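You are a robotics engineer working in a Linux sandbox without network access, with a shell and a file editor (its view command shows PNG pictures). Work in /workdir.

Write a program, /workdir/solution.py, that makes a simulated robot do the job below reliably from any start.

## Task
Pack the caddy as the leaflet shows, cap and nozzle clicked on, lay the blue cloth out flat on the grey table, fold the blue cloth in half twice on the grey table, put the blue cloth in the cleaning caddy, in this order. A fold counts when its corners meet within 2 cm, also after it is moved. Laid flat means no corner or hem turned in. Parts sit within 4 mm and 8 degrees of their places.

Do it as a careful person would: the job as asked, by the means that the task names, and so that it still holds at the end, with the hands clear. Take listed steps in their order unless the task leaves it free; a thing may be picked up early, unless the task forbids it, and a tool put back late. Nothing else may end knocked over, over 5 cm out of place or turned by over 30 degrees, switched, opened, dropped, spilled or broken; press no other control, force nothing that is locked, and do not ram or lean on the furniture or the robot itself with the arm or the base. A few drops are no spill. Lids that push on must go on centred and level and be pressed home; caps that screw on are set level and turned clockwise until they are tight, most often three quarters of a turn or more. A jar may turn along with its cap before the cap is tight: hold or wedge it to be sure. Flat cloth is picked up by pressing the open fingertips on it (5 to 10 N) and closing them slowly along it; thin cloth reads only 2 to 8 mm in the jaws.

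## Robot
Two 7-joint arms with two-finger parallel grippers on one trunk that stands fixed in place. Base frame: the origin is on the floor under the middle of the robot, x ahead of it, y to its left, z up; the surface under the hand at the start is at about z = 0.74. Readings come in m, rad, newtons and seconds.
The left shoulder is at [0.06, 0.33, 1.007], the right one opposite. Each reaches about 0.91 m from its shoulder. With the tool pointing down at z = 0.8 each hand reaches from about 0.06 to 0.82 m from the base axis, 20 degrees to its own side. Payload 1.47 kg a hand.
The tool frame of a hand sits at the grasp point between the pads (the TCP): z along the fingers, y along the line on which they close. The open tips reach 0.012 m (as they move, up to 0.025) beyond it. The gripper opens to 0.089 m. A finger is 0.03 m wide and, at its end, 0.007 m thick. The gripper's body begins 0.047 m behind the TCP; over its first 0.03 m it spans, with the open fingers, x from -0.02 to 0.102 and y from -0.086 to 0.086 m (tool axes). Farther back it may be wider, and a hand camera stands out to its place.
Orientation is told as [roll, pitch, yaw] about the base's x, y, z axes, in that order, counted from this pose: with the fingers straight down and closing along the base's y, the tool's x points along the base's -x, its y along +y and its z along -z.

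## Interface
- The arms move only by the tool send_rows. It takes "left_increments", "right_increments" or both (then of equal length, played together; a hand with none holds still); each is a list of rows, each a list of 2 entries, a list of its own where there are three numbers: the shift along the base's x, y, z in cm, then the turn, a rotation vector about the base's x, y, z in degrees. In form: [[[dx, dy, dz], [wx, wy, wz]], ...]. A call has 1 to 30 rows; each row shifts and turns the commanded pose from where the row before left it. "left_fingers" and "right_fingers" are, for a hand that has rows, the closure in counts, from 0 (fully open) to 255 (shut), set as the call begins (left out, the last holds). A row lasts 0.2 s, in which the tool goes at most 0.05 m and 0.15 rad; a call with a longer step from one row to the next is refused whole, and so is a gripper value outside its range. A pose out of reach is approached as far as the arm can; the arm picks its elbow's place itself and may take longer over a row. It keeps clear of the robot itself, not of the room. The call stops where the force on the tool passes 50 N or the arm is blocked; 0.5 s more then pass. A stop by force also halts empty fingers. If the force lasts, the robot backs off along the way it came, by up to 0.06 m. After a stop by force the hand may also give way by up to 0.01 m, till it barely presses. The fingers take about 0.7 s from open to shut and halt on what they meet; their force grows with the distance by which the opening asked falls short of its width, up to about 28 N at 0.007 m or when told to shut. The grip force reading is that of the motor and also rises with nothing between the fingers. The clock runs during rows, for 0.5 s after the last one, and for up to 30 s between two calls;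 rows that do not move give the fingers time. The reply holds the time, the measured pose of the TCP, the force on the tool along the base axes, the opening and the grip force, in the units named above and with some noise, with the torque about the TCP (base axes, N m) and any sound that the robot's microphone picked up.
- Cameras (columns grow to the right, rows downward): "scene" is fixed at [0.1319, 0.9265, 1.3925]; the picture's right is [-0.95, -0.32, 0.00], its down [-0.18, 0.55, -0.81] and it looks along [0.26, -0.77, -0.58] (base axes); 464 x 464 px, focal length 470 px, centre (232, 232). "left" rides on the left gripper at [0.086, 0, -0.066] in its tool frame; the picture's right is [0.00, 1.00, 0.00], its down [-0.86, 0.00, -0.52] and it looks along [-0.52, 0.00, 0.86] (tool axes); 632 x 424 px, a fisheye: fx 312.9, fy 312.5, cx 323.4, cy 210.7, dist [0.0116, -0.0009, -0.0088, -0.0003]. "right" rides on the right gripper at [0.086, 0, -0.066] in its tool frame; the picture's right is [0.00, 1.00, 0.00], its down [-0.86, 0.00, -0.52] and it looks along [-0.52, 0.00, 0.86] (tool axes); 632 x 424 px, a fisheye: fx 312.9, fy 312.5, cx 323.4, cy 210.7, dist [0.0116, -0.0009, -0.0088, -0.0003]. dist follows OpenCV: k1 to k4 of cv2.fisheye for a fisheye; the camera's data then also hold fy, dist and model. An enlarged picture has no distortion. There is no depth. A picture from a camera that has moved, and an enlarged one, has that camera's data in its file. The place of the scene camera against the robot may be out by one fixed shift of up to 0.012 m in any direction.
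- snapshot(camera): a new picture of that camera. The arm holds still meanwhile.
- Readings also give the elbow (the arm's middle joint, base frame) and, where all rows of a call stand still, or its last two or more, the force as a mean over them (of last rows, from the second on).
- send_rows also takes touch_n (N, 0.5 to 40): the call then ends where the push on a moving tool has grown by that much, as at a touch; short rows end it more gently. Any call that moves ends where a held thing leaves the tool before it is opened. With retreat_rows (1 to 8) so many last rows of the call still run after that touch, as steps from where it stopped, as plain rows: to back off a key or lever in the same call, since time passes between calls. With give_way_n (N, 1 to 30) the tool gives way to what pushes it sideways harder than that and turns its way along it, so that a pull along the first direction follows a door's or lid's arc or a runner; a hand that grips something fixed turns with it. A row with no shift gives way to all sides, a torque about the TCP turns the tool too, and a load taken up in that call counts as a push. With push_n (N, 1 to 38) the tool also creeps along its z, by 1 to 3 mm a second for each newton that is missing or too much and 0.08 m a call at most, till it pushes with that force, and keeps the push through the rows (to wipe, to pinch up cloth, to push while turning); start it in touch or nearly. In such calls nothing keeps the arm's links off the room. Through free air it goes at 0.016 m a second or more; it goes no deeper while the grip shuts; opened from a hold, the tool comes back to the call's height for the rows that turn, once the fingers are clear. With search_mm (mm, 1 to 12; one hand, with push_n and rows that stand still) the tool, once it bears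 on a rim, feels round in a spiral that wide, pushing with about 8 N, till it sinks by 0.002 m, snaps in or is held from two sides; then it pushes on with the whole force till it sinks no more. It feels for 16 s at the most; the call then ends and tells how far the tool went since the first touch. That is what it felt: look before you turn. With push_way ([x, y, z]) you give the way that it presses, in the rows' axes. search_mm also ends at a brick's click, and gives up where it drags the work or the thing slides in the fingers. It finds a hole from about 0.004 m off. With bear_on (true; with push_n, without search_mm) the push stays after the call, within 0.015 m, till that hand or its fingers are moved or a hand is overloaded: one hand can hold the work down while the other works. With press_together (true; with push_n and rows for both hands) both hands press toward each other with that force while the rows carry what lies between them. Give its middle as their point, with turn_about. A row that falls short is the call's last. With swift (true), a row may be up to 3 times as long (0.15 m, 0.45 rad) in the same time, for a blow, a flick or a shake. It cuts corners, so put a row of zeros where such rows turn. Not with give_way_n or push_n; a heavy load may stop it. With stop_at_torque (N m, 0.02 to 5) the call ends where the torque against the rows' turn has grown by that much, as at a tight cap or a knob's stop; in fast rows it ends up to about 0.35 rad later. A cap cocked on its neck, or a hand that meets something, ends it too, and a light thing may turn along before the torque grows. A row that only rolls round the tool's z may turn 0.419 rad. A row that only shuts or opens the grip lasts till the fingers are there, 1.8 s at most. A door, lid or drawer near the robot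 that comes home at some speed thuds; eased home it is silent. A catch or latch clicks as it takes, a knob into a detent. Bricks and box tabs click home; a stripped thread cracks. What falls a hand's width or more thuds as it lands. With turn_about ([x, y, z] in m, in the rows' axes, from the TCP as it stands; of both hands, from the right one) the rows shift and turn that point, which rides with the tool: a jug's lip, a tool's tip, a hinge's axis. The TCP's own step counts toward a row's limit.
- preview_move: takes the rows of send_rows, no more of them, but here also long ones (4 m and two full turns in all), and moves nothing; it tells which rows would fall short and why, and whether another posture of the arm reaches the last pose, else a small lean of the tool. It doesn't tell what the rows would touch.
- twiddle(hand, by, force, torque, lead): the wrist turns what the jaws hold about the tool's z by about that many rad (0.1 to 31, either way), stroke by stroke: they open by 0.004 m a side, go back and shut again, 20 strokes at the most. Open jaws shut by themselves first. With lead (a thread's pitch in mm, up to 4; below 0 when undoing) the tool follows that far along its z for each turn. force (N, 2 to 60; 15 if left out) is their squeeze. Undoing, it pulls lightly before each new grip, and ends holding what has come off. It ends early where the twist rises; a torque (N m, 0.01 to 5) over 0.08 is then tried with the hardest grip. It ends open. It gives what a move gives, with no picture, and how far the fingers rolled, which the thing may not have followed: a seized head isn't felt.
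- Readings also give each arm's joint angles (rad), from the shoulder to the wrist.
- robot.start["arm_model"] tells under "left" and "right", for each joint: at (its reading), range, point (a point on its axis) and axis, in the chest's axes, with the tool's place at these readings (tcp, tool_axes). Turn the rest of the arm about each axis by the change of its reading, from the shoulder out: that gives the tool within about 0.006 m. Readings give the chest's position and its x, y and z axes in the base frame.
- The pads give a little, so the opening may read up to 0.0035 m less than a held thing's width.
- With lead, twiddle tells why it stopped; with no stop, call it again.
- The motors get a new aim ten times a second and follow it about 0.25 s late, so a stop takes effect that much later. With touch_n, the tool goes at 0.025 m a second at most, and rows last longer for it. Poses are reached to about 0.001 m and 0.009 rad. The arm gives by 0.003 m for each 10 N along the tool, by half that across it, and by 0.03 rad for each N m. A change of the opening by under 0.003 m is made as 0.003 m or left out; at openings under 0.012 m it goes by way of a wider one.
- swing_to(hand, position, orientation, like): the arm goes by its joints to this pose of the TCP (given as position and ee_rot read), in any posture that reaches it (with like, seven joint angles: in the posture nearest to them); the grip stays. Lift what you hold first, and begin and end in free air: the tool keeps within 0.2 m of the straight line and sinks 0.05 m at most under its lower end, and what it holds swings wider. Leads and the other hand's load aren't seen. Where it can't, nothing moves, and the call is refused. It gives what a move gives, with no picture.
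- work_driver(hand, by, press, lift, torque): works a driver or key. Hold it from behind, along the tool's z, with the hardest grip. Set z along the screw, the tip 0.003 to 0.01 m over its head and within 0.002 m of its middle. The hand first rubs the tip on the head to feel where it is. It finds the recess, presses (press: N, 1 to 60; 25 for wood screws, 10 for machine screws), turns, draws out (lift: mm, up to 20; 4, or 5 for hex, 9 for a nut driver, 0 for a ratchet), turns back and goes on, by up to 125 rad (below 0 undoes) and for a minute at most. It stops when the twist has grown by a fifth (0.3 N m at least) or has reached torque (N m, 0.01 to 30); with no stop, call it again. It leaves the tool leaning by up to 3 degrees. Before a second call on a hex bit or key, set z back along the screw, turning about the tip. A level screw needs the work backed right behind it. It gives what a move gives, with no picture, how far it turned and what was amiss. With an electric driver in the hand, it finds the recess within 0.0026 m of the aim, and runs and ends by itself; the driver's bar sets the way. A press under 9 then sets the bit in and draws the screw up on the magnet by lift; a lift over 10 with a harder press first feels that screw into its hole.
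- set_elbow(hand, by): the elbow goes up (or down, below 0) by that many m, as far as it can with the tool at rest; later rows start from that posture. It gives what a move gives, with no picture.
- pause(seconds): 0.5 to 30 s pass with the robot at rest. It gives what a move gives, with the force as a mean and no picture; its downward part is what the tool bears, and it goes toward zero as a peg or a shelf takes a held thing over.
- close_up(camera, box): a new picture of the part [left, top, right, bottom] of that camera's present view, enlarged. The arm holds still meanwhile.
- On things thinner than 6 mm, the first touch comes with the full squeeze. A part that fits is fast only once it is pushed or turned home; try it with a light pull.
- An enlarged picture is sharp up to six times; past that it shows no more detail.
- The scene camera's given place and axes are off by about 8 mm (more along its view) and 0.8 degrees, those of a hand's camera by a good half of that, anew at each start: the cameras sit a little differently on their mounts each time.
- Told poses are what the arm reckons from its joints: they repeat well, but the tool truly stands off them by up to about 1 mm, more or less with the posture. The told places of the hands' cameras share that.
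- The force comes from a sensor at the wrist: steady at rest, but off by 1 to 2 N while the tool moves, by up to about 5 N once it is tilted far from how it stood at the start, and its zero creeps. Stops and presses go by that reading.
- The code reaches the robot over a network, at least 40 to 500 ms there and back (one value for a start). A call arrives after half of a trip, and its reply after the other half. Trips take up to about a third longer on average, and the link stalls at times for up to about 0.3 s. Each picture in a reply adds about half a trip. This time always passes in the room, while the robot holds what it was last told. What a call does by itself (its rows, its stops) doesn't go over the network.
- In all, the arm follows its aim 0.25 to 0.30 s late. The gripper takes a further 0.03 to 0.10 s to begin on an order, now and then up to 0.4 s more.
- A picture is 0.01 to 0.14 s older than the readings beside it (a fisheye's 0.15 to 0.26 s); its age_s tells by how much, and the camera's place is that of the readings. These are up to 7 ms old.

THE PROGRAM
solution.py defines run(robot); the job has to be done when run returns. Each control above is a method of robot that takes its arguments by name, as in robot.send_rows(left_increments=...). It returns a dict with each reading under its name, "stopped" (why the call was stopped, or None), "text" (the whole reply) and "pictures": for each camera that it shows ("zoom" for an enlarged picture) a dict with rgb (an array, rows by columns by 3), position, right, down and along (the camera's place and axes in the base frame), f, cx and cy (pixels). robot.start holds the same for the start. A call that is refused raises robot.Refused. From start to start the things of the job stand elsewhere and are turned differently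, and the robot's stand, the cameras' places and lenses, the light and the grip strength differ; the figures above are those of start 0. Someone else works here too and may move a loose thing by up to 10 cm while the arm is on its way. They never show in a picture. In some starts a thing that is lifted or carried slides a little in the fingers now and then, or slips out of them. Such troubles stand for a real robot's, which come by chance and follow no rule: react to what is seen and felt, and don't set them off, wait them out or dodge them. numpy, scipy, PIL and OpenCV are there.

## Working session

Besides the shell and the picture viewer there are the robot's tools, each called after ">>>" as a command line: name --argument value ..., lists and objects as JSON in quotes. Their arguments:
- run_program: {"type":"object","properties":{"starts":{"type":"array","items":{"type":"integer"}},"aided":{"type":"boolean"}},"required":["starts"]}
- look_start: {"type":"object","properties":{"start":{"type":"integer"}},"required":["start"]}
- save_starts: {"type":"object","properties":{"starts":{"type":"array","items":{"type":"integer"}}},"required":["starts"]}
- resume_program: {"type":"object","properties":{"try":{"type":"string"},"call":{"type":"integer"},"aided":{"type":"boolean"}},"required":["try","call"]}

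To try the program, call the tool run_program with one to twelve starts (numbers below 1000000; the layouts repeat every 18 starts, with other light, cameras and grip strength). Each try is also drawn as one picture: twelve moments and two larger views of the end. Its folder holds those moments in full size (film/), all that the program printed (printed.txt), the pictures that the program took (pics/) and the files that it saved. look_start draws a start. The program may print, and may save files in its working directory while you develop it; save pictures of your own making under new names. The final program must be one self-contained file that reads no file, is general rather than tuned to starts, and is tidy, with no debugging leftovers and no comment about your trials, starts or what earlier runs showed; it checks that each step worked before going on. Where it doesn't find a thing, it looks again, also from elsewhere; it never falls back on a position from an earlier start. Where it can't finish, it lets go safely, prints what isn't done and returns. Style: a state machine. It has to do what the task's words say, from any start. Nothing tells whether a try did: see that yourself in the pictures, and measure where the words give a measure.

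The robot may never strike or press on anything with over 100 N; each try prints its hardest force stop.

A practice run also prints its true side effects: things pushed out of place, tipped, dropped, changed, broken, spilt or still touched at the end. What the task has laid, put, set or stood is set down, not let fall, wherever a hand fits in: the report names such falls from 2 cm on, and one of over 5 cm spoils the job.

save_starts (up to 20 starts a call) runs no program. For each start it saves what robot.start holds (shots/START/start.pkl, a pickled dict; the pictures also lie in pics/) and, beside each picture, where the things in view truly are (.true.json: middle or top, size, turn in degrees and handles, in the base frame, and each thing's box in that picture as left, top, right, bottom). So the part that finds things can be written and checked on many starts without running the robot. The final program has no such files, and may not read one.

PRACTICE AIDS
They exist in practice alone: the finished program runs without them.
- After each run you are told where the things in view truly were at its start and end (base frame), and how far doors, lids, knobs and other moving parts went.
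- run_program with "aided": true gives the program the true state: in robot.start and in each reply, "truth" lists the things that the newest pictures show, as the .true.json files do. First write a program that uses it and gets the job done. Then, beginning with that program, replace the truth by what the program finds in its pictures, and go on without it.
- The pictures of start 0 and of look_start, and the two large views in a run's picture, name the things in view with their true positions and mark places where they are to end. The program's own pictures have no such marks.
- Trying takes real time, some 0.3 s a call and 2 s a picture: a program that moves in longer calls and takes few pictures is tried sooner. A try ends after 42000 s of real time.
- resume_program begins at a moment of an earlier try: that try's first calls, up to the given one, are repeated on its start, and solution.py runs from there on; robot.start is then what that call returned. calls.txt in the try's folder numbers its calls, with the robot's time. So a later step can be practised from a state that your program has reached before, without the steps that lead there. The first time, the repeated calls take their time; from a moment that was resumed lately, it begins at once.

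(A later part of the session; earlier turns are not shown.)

```bash
cd /workdir; cat src/c_parts.py; cat src/dev.py; cat t/ld.py
```

```text
# ---------------------------------------------------------------- the parts

TABLE, BOARD_TOP, CADDY_TOP, TRAY_FLOOR = 0.74, 0.758, 0.769, 0.745


class Part:
    """A round part: its profile as (height, radius, colour up to the next ring) in mm, and how it can rest."""

    def __init__(self, name, profile, tilts, edge_image):
        self.name, self.tilts, self.edge_image = name, np.radians(tilts), edge_image
        self.heights, self.radii = np.array([ring[:2] for ring in profile]).T / 1000
        self.colours = [ring[2] for ring in profile[:-1]]
        self.length, self.radius = self.heights.max(), self.radii.max()

    def radius_at(self, height):
        return float(np.interp(height, self.heights[1:-1], self.radii[1:-1]))

    def rise(self, axis):
        """The height of its middle over its lowest point."""
        heights = (self.heights - self.length / 2) * axis[2] - self.radii * np.linalg.norm(axis[:2])
        return float(-heights.min())


def magenta(view):
    return view.rgb @ np.float32([0.5, -1, 0.5])


SPRAY = Part("spray", [(0, 0, "green"), (0, 16.5, "green"), (1.5, 18, "green"), (30, 18.2, "green"), (37, 18.3, None),
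                       (70, 18.3, "green"), (77, 18.2, "green"), (83, 13.5, "green"), (83, 11, None), (94.5, 11, None),
                       (94.5, 6.8, None), (107, 6.8, None), (107, 0, None)], (0, 90), lambda view: -magenta(view))
BLOWER = Part("blower", [(0, 0, "red"), (0, 18.7, "red"), (1.5, 20.2, "red"), (28, 20.2, "red"), (40, 25.2, "red"),
                         (60, 25.2, "red"), (66, 22.5, "red"), (82, 9.4, "red"), (85, 9.4, "red"), (85, 3.8, None),
                         (95, 3.8, None), (95, 0, None)], (0, 82.6), magenta)
CAP = Part("cap", [(0, 0, "green"), (0, 13.9, "green"), (28.3, 13.9, "green"), (30, 12.4, "green"), (30, 0, None)],
           (0, 90, 180), lambda view: -magenta(view))
NOZZLE = Part("nozzle", [(0, 0, "dark"), (0, 7.5, "dark"), (15, 7.5, "dark"), (46, 2, "dark"), (46, 0, None)],
              (100, 0), lambda view: -view.rgb.max(2))
BRUSH = Part("brush", [(0, 0, None), (0, 8, None), (15, 8, "yellow"), (62, 8, None), (80, 8.5, "dark"),
                       (104, 11.8, "dark"), (114, 7, "dark"), (114, 0, None)], (0, 88), lambda view: -view.rgb[..., 2])
PARTS = (SPRAY, BRUSH, BLOWER, CAP, NOZZLE)


@dataclass
class Placed:
    """A part at a place: its middle, the direction of its top, and how well the picture bore that out."""
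    part: Part
    centre: np.ndarray
    axis: np.ndarray
    score: float = 1.0

    def at(self, height):
        return self.centre + np.multiply.outer(np.asarray(height) - self.part.length / 2, self.axis)

    @property
    def tilt(self):
        return angle(self.axis, UP)

    def rings(self, count=20):
        first = unit(np.cross(self.axis, [0.13, 0.57, 0.81]))
        turns = np.arange(count)[:, None] * 2 * np.pi / count
        spokes = np.cos(turns) * first + np.sin(turns) * np.cross(self.axis, first)
        return self.at(self.part.heights)[:, None] + self.part.radii[:, None, None] * spokes

    def moved(self, shift, rotation=np.eye(3)):
        return Placed(self.part, self.centre + shift, rotation @ self.axis, self.score)

    def stencil(self, eye, to_pixels, shape):
        """The number of the profile's section that shows in each pixel, from 1; 0 beside the part."""
        rings = np.int32(np.clip(to_pixels(self.rings()), -2000, 2000) * 16)
        heights = self.part.heights
        level = (eye - self.at(0)) @ self.axis
        image = np.zeros(shape, np.uint8)
        for i in np.argsort(-np.abs((heights[1:] + heights[:-1]) / 2 - level)):
            cv2.fillConvexPoly(image, cv2.convexHull(rings[i:i + 2].reshape(-1, 2)), int(i) + 1, shift=4)
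        return image

    def outline(self, view):
        """Points and normals of the coloured sections' silhouette."""
        h, r = self.part.heights, self.part.radii
        level = (view.origin - self.at(0)) @ self.axis
        away = view.origin - self.at(level)
        facing, distance = unit(away), np.linalg.norm(away)
        faces = unit(np.c_[np.diff(h), -np.diff(r)])
        found = []
        for i, colour in enumerate(self.part.colours):
            count = int(np.hypot(h[i + 1] - h[i], r[i + 1] - r[i]) / 0.002)
            for s in (np.arange(count) + 0.5) / max(count, 1) if colour and faces[i, 0] > 0.1 else ():
                height, radius = h[i] + s * (h[i + 1] - h[i]), r[i] + s * (r[i + 1] - r[i])
                cosine = faces[i] @ (radius, height - level) / (faces[i, 0] * distance)
                if abs(cosine) < 1:
                    found += [(height, radius, side * np.arccos(cosine), *faces[i]) for side in (1, -1)]
            for phi in np.arange(0.5, int(3000 * r[i])) * 2 * np.pi / max(int(3000 * r[i]), 1) if i else ():
                sight = np.array([distance * np.cos(phi) - r[i], level - h[i]])
                if (colour and self.part.colours[i - 1]) and (faces[i - 1] @ sight) * (faces[i] @ sight) < 0:
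                    normal = np.array([sight[1], -sight[0]])
                    found.append((h[i], r[i], phi, *(normal * np.sign(normal @ (faces[i - 1] + faces[i])))))
        height, radius, phi, outwards, upwards = np.array(found).T
        spokes = np.outer(np.cos(phi), facing) + np.outer(np.sin(phi), np.cross(self.axis, facing))
        points = self.at(height) + radius[:, None] * spokes
        normals = unit(outwards[:, None] * spokes + np.outer(upwards, self.axis))
        hidden = self.stencil(view.origin, view.pixels, view.rgb.shape[:2]) > 0
        free = view.sample(hidden | view.fingers, points + 2.5 * view.grain(self.centre) * normals) < 0.5
        return points[free], normals[free]


def resting(part, tilt, azimuth, support, view, point):
    """The part at rest in that way, with its middle on the line of sight to the point."""
    axis = np.cos(tilt) * UP + np.sin(tilt) * heading(azimuth)
    ray = point - view.origin
    return Placed(part, view.origin + ray * (support + part.rise(axis) - view.origin[2]) / ray[2], axis)


def ways_to_rest(part):
    for tilt in part.tilts:
        supports = (TRAY_FLOOR,) if part is BRUSH and tilt == 0 else (TABLE, BOARD_TOP)
        azimuths = np.arange(24) * np.pi / 12 if 0 < tilt < 3 else (0.0,)
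        yield from product((tilt,), azimuths, supports)


def match_shapes(part, view, evidence, seed):
    """Every way for the part to rest near that point, scored by how it covers its colours; best first."""
    cell, sight = part.length / 32, unit(seed - view.origin)
    across = unit(np.cross(sight, view.axes[1]))
    plane = np.array([across, np.cross(sight, across)])

    def to_cells(points):
        rays = points - view.origin
        return rays @ plane.T / (rays @ sight)[..., None] * np.linalg.norm(seed - view.origin) / cell + 32

    grid = seed + (np.dstack(np.meshgrid(np.arange(101), np.arange(101))) - 50) * cell @ plane
    unseen = np.nan_to_num(view.sample(view.fingers, grid), nan=1.0)
    seen = {colour: np.nan_to_num(view.sample(image, grid)) for colour, image in evidence.items()}
    matches = []
    for tilt, azimuth, support in ways_to_rest(part):
        sections = resting(part, tilt, azimuth, support, view, seed).stencil(view.origin, to_cells, (65, 65))
        around = cv2.dilate(np.uint8(sections > 0), np.ones((9, 9))) > 0
        score, area = 0.0, 1.0
        for colour in evidence:
            inside = np.array([False] + [own == colour for own in part.colours])[sections]
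            score += cv2.matchTemplate(seen[colour], np.float32(inside * 2.0 - around), cv2.TM_CCORR)
            score += cv2.matchTemplate(unseen, np.float32(inside * 0.4), cv2.TM_CCORR)
            area += inside.sum()
        _, best, _, (column, row) = cv2.minMaxLoc(score)
        placed = resting(part, tilt, azimuth, support, view, grid[row + 32, column + 32])
        matches.append(replace(placed, score=best / area))
    return sorted(matches, key=lambda placed: -placed.score)


def spot(part, view, others=(), near=None):
    """Rough places of the part in a picture, each as its list of matches, the likeliest place first."""
    taken = view.fingers.copy()
    for placed in others:
        taken |= cv2.dilate(placed.stencil(view.origin, view.pixels, taken.shape), np.ones((3, 3))) > 0
    evidence = {colour: view.coloured(colour) & ~taken for colour in dict.fromkeys(part.colours[::-1]) if colour}
    _, _, stats, middles = cv2.connectedComponentsWithStats(np.uint8(next(iter(evidence.values()))))
    seeds = []
    for pixels, middle in zip(stats[1:, cv2.CC_STAT_AREA], middles[1:]):
        seed = view.on_level(middle, TABLE + (0.09 if part is BRUSH else 0.025))
        share = pixels * view.grain(seed) ** 2 / (part.radius * min(part.length, 4 * part.radius))
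        close = near is None or np.linalg.norm((seed - near)[:2]) < 0.14
        if close and 0.15 < share < 6 and 0.17 < seed[0] < 0.79 and abs(seed[1]) < 0.7:
            seeds.append((abs(np.log(share / 1.3)), seed))
    places = [match_shapes(part, view, evidence, seed) for _, seed in sorted(seeds, key=lambda pair: pair[0])[:6]]
    return sorted((matches for matches in places if matches[0].score > 0.3), key=lambda matches: -matches[0].score)


def fit_outline(start, view, shifts, turns):
    """Moves a placed part onto its edges. The priors hold it to its start: each row is a direction over its spread."""
    placed, image = start, start.part.edge_image(view)
    for reach in (0.004, 0.003, 0.002, 0.0013, 0.0009):
        reach = max(reach, 2.5 * view.grain(start.centre))
        points, normals = placed.outline(view)
        if len(points) < 12:
            return replace(start, score=0.0)
        leans = np.cross(placed.axis, turns)
        prior_rows = np.r_[np.c_[shifts, 0 * shifts], np.c_[0 * leans, leans], np.eye(6) * np.repeat([30, 1], 3)]
        prior_misses = np.r_[shifts @ (start.centre - placed.centre), turns @ (start.axis - placed.axis), [0] * 6]
        equations = edge_equations(view, image, points, normals, placed.centre, reach, 0.03)
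        step, met = robust_solution(*equations, reach / 6, prior_rows, prior_misses)
        placed = replace(placed.moved(step[:3], turn(step[3:])), score=met)
    return placed


def fit_resting(start, view):
    level = np.eye(3)[:2] if abs(start.axis[2]) > 0.99 else UP[None]
    return fit_outline(start, view, UP[None] / 0.0002, level / 0.004)


def open_end_shows(cap, view):
    """Whether the end of the cap that faces the camera is the hollow one; None where it is seen edge on."""
    facing = unit(view.origin - cap.centre) @ cap.axis
    if abs(facing) < 0.25:
        return None
    end = cap.at(CAP.length * (facing > 0))
    spokes = unit(cap.rings(48)[1] - cap.at(0))
    rim, bore = view.sample(view.rgb[..., 1], end + np.array([0.0127, 0.0108])[:, None, None] * spokes)
    inner = view.sample(view.rgb[..., 1], end + np.linspace(0.002, 0.0108, 6)[:, None, None] * spokes)
    return bool(np.nanpercentile(inner, 85) > 1.3 * np.nanpercentile(inner, 10) and
                np.nanpercentile(bore / rim, 25) < 0.85)


def pin_down(matches, view):
    """The exact place of a part from its rough matches."""
    kinds = {}
    for placed in matches:
        forward = placed.axis[:2] @ matches[0].axis[:2] >= 0
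        kinds.setdefault((round(placed.tilt, 2), round(placed.centre[2], 3), forward), placed)
    fits = [fit_resting(placed, view) for placed in kinds.values() if placed.score > matches[0].score - 0.3]
    best = max(fits, key=lambda placed: placed.score)
    loose = fit_outline(best, view, UP[None] / 0.01, np.eye(3) / 0.3)
    if loose.score > best.score + 0.15:
        best = loose
    if best.part is CAP:
        hollow = open_end_shows(best, view)
        if hollow is not None and hollow == ((view.origin - best.centre) @ best.axis > 0):
            best = replace(fit_resting(replace(best, axis=-best.axis), view), score=best.score)
    return best


# ---------------------------------------------------------------- the caddy

HOLES = {SPRAY: (-0.085, 0.0195), BRUSH: (0.0, 0.0091), BLOWER: (0.085, 0.0215)}


@dataclass
class Caddy:
    """The caddy, by the middle of its top and its turn; its own y axis points at the row of holes."""
    centre: np.ndarray
    yaw: float
    score: float = 1.0

    def place(self, own):
        return self.centre + np.asarray(own, float) @ turn(self.yaw * UP).T

    def hole(self, part):
        return self.place([HOLES[part][0], 0.118, 0])

    @property
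    def tray(self):
        return self.place([0, -0.036, TRAY_FLOOR - CADDY_TOP])

    @staticmethod
    def edges():
        """Points along the edges of its top face in its own frame, with the direction off the face."""
        points, outward = [], []
        for (left, near, right, far), way in (((-0.123, -0.155, 0.123, 0.155), 1), ((-0.118, -0.15, 0.118, 0.078), -1)):
            corners = np.array([[left, near, 0], [right, near, 0], [right, far, 0], [left, far, 0]])
            for a, b in zip(corners, np.roll(corners, -1, 0)):
                points += list(a + np.linspace(0.05, 0.95, 16)[:, None] * (b - a))
                outward += [way * unit(np.cross(b - a, UP))] * 16
        for x, radius in HOLES.values():
            spokes = np.array([heading(a) for a in np.arange(20) * np.pi / 10])
            points += list([x, 0.118, 0] + radius * spokes)
            outward += list(-spokes)
        return np.array(points), np.array(outward)


def caddy_image(view):
    return view.rgb @ np.float32([0.8, 0.4, -0.5])


def spot_caddy(view, near=None):
    """The caddy's rough place: its edges are tried at every turn round the largest tan patch."""
    cell = 0.004
    grid = np.dstack([*np.meshgrid(np.arange(0.0, 1.0, cell), np.arange(-0.95, 0.5, cell)), np.zeros((363, 250))])
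    grid += CADDY_TOP * UP
    tan = np.nan_to_num(view.sample(view.coloured("tan") & ~view.fingers, grid))
    filled = cv2.blur(tan, (55, 55)) - 0.7 * cv2.blur(tan, (125, 125))
    if near is not None:
        filled[np.linalg.norm((grid - near)[..., :2], axis=-1) > 0.15] = -1
    seed = grid[np.unravel_index(filled.argmax(), filled.shape)]
    image = view.sample(caddy_image(view), grid)
    slopes = [np.clip(np.nan_to_num(cv2.Sobel(image, cv2.CV_32F, *order)), -0.8, 0.8) for order in ((1, 0), (0, 1))]
    shifts = np.array(list(product(range(-13, 14), repeat=2)))
    points, outward = Caddy.edges()
    best = Caddy(seed, 0.0, 0.0)
    for yaw in np.arange(180) * np.pi / 90:
        cells = np.rint((Caddy(seed, yaw).place(points) - grid[0, 0])[:, :2] / cell).astype(int) + shifts[:, None]
        columns, rows = np.clip(cells, 0, np.array(image.shape[::-1]) - 1).transpose(2, 0, 1)
        normals = outward @ turn(yaw * UP).T
        scores = -(slopes[0][rows, columns] * normals[:, 0] + slopes[1][rows, columns] * normals[:, 1]).mean(1)
        if scores.max() > best.score:
            best = Caddy(seed + np.r_[shifts[scores.argmax()] * cell, 0], yaw, scores.max())
    return best


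def fit_caddy(caddy, view, others=()):
    """Moves the caddy onto its edges; the score is the share of those in view that are met."""
    own, own_outward = Caddy.edges()
    hidden, image = view.fingers.copy(), caddy_image(view)
    for placed in others:
        hidden |= cv2.dilate(placed.stencil(view.origin, view.pixels, hidden.shape), np.ones((9, 9))) > 0
    for reach in (0.005, 0.004, 0.0025, 0.0015, 0.001):
        reach = max(reach, 2 * view.grain(caddy.centre))
        shown = view.sample(hidden, caddy.place(own)) < 0.5
        if shown.sum() < 25:
            return replace(caddy, score=0.0)
        points, outward = caddy.place(own[shown]), own_outward[shown] @ turn(caddy.yaw * UP).T
        normals = across_view(view, points, np.cross(UP, outward), outward)
        rows, misses, trust = edge_equations(view, image, points, normals, caddy.centre, reach, 0.03)
        spread = np.array([0.01, 0.01, 0.0003, 0.05])
        step, met = robust_solution(rows[:, [0, 1, 2, 5]], misses, trust, reach / 5, np.diag(1 / spread),
                                    np.array([0, 0, CADDY_TOP - caddy.centre[2], 0]) / spread)
        caddy = Caddy(caddy.centre + step[:3], caddy.yaw + step[3], met)
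    return caddy

# ---- dev helpers
import time, pickle, traceback
np.set_printoptions(precision=4,suppress=True,linewidth=220)
_LOG=open('log.txt','w'); _T0=time.time(); _N=[0]; _CALLS=[]; _LAST=[None]
def say(*a):
    print(*a,file=_LOG); _LOG.flush()
_call=Body.call
def _logged(self,name,**k):
    r=_call(self,name,**k); _N[0]+=1; _LAST[0]=r
    _CALLS.append((_N[0],name,k,{a:b for a,b in r.items() if a not in('pictures',)},None))
    if r.get('stopped'): say('   #%d %s STOP %s'%(_N[0],name,r['stopped'][:110]))
    extra=[l for l in r['text'].split('\n') if not l.startswith(('left_','right_','chest','time_s','left joints','right joints','taken')) and 'of its own' not in l and 'stops so far' not in l and l[:40]!=(r.get('stopped') or '')[:40] and l.strip()]
    if extra: say('   #%d %s TEXT %s'%(_N[0],name,' | '.join(extra)[:300]))
    return r
Body.call=_logged
def show(b,tag,hands=HANDS):
    r=b.reading
    say('#%d t=%.1f real=%.0f %s'%(_N[0],r['time_s'],time.time()-_T0,tag),*['| %s %s F%s gap %.4f gf %.0f'%(h[0],r[h+'_position'],r[h+'_force'],r[h+'_finger_gap'],r[h+'_grip_force']) for h in hands])
def truth(name,r=None):
    for t in (r or _LAST[0]).get('truth',[]):
        if t['name']==name and 'centre' in t: return t
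def zoom(b,cam,point,half):
    v=View(b.robot.start['pictures'][cam]); u=v.pixels(point)
    if cam!='scene':
        p0,R0=np.array(b.robot.start[cam+'_position']),Rotation.from_euler('xyz',b.robot.start[cam+'_ee_rot']).as_matrix()@TOOL_DOWN
        p,R=b.pose(cam); u=v.pixels(p0+R0@R.T@(np.asarray(point)-p))
    H,W=v.rgb.shape[:2]; u=np.clip(u,half,[W-half,H-half])
    return b.call('close_up',camera=cam,box=[int(u[0]-half),int(u[1]-half),int(u[0]+half),int(u[1]+half)])
def dump(): pickle.dump(_CALLS,open('calls.pkl','wb'))
import os
START=int(os.getcwd().split('start')[-1].split('_')[0])
def layout(robot):
    c=truth('blue cloth',robot.start)['centre']
    C=[[0.446,-0.007],[0.441,0.025],[0.444,-0.023],[0.359,-0.024],[0.41,0.029],[0.45,0.09],[0.413,-0.066],[0.484,-0.026],[0.444,-0.012],[0.418,0.067],[0.441,0.042],[0.369,-0.01],[0.493,-0.031],[0.392,-0.056],[0.391,0.142],[0.462,0.008],[0.454,-0.088],[0.444,-0.077]]
    return int(np.argmin(np.linalg.norm(np.array(C)-c[:2],axis=1)))
def run(robot):
    try: experiment(robot)
    except Exception: say(traceback.format_exc()); print(traceback.format_exc()[-300:])
    dump()
import sys,glob,json,pickle,os,time
for _f in sorted(glob.glob('/workdir/src/[a-f]_*.py')):
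    if 'old' not in _f: exec(compile(open(_f).read(),_f,'exec'))
np.set_printoptions(precision=4,suppress=True,linewidth=200)
def shots(run):
    calls=[]; last=None
    for c in pickle.load(open(f'/workdir/runs/{run}/calls.pkl','rb')):
        if 'left_position' in c[3]: last=c[3]
        if c[1] in('snapshot','close_up'): calls.append((c[0],c[1],c[2],{**(last or {}),**c[3]}))
    files=[f for f in sorted(glob.glob(f'/workdir/runs/{run}/pics/*.png'),key=lambda f:int(os.path.basename(f).split('_')[0])) if not os.path.basename(f).startswith('000_')]
    out=[]
    for c,f in zip(calls,files):
        d=json.load(open(f[:-4]+'.json')); d['rgb']=cv2.imread(f)[:,:,::-1].copy(); h=c[2]['camera']; r=c[3]
        pose=None if h=='scene' else (np.array(r[h+'_position']),Rotation.from_euler('xyz',r[h+'_ee_rot']).as_matrix()@TOOL_DOWN)
        out.append(dict(pic=d,hand=h,pose=pose,file=f,reading=r,n=c[0],args=c[2]))
    return out
def sample(img,px):
    px=np.asarray(px,np.float32); sh=px.shape[:-1]; p=px.reshape(-1,sh[-1],2)
    return cv2.remap(img,p[...,0],p[...,1],cv2.INTER_LINEAR,borderMode=cv2.BORDER_REPLICATE).reshape(sh+img.shape[2:])
CAM=np.array([.0864,0,-.066])
def corrected(s,m):
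    v=View(s['pic']); R=s['pose'][1]; v.origin=v.origin+R@m[:3]; v.axes=v.axes@turn(R@m[3:6]).T
    if len(m)>6: v.focal=v.focal*(1+m[6])
    return v

def calibrated(run,cache={}):
    S=shots(run); out={}
    for h in HANDS:
        own=[s for s in S if s['hand']==h]; grey=table_grey(View(own[0]['pic']))
        m0=rough_mount(View(own[0]['pic'],own[0]['pose'],grey=grey)); m,met=fine_mount([s['pic'] for s in own[3:5]],own[3]['pose'],m0,grey); out[h]=(m0,m,met,grey)
        for s in own: s['view']=View(s['pic'],s['pose'],m,grey)
    return S,out
NAMES=['screen spray','air blower','spray cap','blower nozzle','keyboard brush']
def partviews(S):
    out={n:[] for n in NAMES}; k=-1
    for s in S[10:]:
        if s['hand']=='right': k+=1
        else: out[NAMES[k]].append(s)
    return out
def load20(st):
    f=f'/workdir/t/c{st}.pkl'; S=shots(f'020_start{st}')
    if not os.path.exists(f): pickle.dump(calibrated(f'020_start{st}')[1],open(f,'wb'))
    o=pickle.load(open(f,'rb'))
    for s in S: s['view']=View(s['pic'],s['pose'],o[s['hand']][1],o[s['hand']][3])
    return S,pickle.load(open(f'/workdir/runs/020_start{st}/T.pkl','rb'))
PN=dict(zip(NAMES,(SPRAY,BLOWER,CAP,NOZZLE,BRUSH)))
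def overlay(v,p,size=500,margin=25):
    im=np.uint8(np.clip(v.rgb*140,0,255))[:,:,::-1].copy(); P,N=p.outline(v); off,fall=edge_offsets(v,p.part.edge_image(v),P,N,.0015)
    px=v.pixels(P); a=v.pixels(p.rings()).reshape(-1,2); lo,hi=a.min(0)-margin,a.max(0)+margin; w=(hi-lo).max(); lo=(lo+hi)/2-w/2; k=size/w
    im=cv2.warpAffine(im,np.float32([[k,0,-lo[0]*k],[0,k,-lo[1]*k]]),(size,size))
    for q,o,f in zip(px,off,fall): cv2.circle(im,tuple(np.int32((q-lo)*k+.5)),1,(255,255,255) if abs(o)<.0003 and f>.05 else (255,0,255) if f>.05 else (255,128,0),-1)
    return im
def tile(ims,cols,f='/workdir/v/a.png'):
    ims=ims+[0*ims[0]]*(-len(ims)%cols); cv2.imwrite(f,np.vstack([np.hstack(ims[i:i+cols]) for i in range(0,len(ims),cols)]))
```

```bash
cd /workdir; cat t/tp.py; cat t/ov.py; cat exp/d1.py
```

```text
exec(open('/workdir/t/ld.py').read())
PN=dict(zip(NAMES,(SPRAY,BLOWER,CAP,NOZZLE,BRUSH)))
sts=[int(a) for a in sys.argv[2:]] or (1,2,4,5,6,8,9,10,11,12,14,16)
for st in sts:
    S,T=load20(st)
    if sys.argv[1]=='close':
      for n,vs in partviews(S).items():
        line=''
        for s in vs:
            t0=time.time(); v=s['view']; c=np.array(T[n]['centre']); pl=spot(PN[n],v,near=c)
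            if not pl: line+=' | NONE'; continue
            p=pin_down(pl[0],v); d=1000*(p.centre-c); bad='!!' if np.abs(d).max()>2.5 or abs(np.degrees(p.tilt)-T[n]['tilt'])>4 or p.score<.6 else '  '
            line+=' |%s m%.2f s%.2f d%s tilt %d/%d az %d'%(bad,pl[0][0].score,p.score,np.round(d,1),np.degrees(p.tilt),T[n]['tilt'],np.degrees(azimuth_of(p.axis)) if 10<np.degrees(p.tilt)<170 else 0)
        print(st,n.split()[1][:3],line)
    if sys.argv[1]=='survey':
      for s in (S[0],S[2]):
        t0=time.time(); v=s['view']; others=[]; line=''
        for n in [NAMES[i] for i in(0,1,4,2,3)]:
            pl=spot(PN[n],v,others); c=np.array(T[n]['centre'])
            if pl and pl[0][0].score>.5: others.append(pl[0][0])
            line+=' |%s '%PN[n].name[:3]+' '.join('%.2f:%d'%(m[0].score,1000*np.linalg.norm((m[0].centre-c)[:2])) for m in pl[:2])
        print(st,'%.1fs'%(time.time()-t0),line)
    if sys.argv[1]=='caddy':
        t0=time.time(); t=T['cleaning caddy']; c=spot_caddy(S[1]['view']); line='%.1fs %.2f'%(time.time()-t0,c.score)
        for s in [S[1],S[3]]+[s for s in S[10:] if s['hand']=='right']:
            c=fit_caddy(c,s['view']); line+=' | %.2f %s'%(c.score,np.round(1000*(c.hole(BRUSH)-Caddy(at_height(t['centre'],.769),np.radians(t['yaw'])).hole(BRUSH)),1))
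        print(st,line)
exec(open('/workdir/t/ld.py').read())
ims=[]
for a in sys.argv[1:]:
    st,k,i=map(int,a.split(',')); S,T=load20(st); v=partviews(S)[NAMES[k]][i]['view']; c=np.array(T[NAMES[k]]['centre'])
    p=pin_down(spot(PN[NAMES[k]],v,near=c)[0],v) if k!=4 else Placed(BRUSH,c,UP)
    ims.append(overlay(v,p,390))
tile(ims,4)
CAM=np.array([.0864,0,-.066])
def experiment(robot):
    b=B[0]=Body(robot); T={n:truth(n,robot.start) for n in('screen spray','air blower','spray cap','blower nozzle','keyboard brush','cleaning caddy')}
    if None in T.values():
        say('missing',[n for n in T if T[n] is None])
    R=tool_axes(0,np.radians(31)); at=lambda x,y,z=1.15:np.array([x,y,z])-R@CAM
    b.swing('left',at(.40,.32),R); b.swing('right',at(.40,-.40),R); show(b,'survey')
    for h in HANDS:
        r=b.call('snapshot',camera=h)
        for n in T: T[n]=truth(n) or T[n]
    go({'left':[(at(.56,.18),R)],'right':[(at(.56,-.25),R)]}); b.still(HANDS,2)
    for h in HANDS:
        b.call('snapshot',camera=h)
        for n in T: T[n]=truth(n) or T[n]
    go({'left':[(at(.52,.36,1.05),R)],'right':[(at(.58,-.2,1.05),R)]}); b.still(HANDS,2)
    for h in HANDS: b.call('close_up',camera=h,box=[143,120,503,424]); b.call('close_up',camera=h,box=[130,250,250,370]); b.call('close_up',camera=h,box=[400,250,520,370])
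    c=T['cleaning caddy']; c0=np.array(c['centre']); d=heading(np.radians(c['yaw']+90)); aim=at_height(c0+.06*d,.77)
    names=['screen spray','air blower','spray cap','blower nozzle','keyboard brush']; half=[95,85,55,55,110]
    for k,(az,lean,z) in enumerate([(0,0,.97),(-80,0,.95),(80,10,.97),(10,35,1.02),(-20,-15,1.02)]):
        Rr=tool_axes(np.radians(az),np.radians(lean)); ax=Rr@[-.45,0,.89]; pr=aim-ax*((z+.066-.77)/-ax[2])-Rr@CAM
        t=np.array(T[names[k]]['centre']); az=azimuth_of(t-[.06,.33,0]); Rl=tool_axes(az); pl=at_height(t,.92 if t[2]<.79 else .95)
        if np.hypot(*(t-[.06,.33,0])[:2])<.22: pl=at_height(t+.05*heading(az),pl[2])
        paths={'left':b.crossing('left',pl,Rl)}
        if b.arms['right'].ease(pr,Rr)>.05: paths['right']=b.crossing('right',pr,Rr)
        go(paths); b.still(HANDS,2); show(b,'view %d'%k)
        zoom(b,'right',aim,200); zoom(b,'left',t,half[k])
        Rl=tool_axes(az+(1.2 if t[1]<.3 else -1.2),.3); pl=t-Rl[:,2]*(pl[2]-t[2]+.01)
        if b.arms['left'].ease(pl,Rl)>.05:
            go({'left':b.crossing('left',pl,Rl)}); b.still(['left'],2); zoom(b,'left',t,half[k])
    pickle.dump(T,open('T.pkl','wb'))
```

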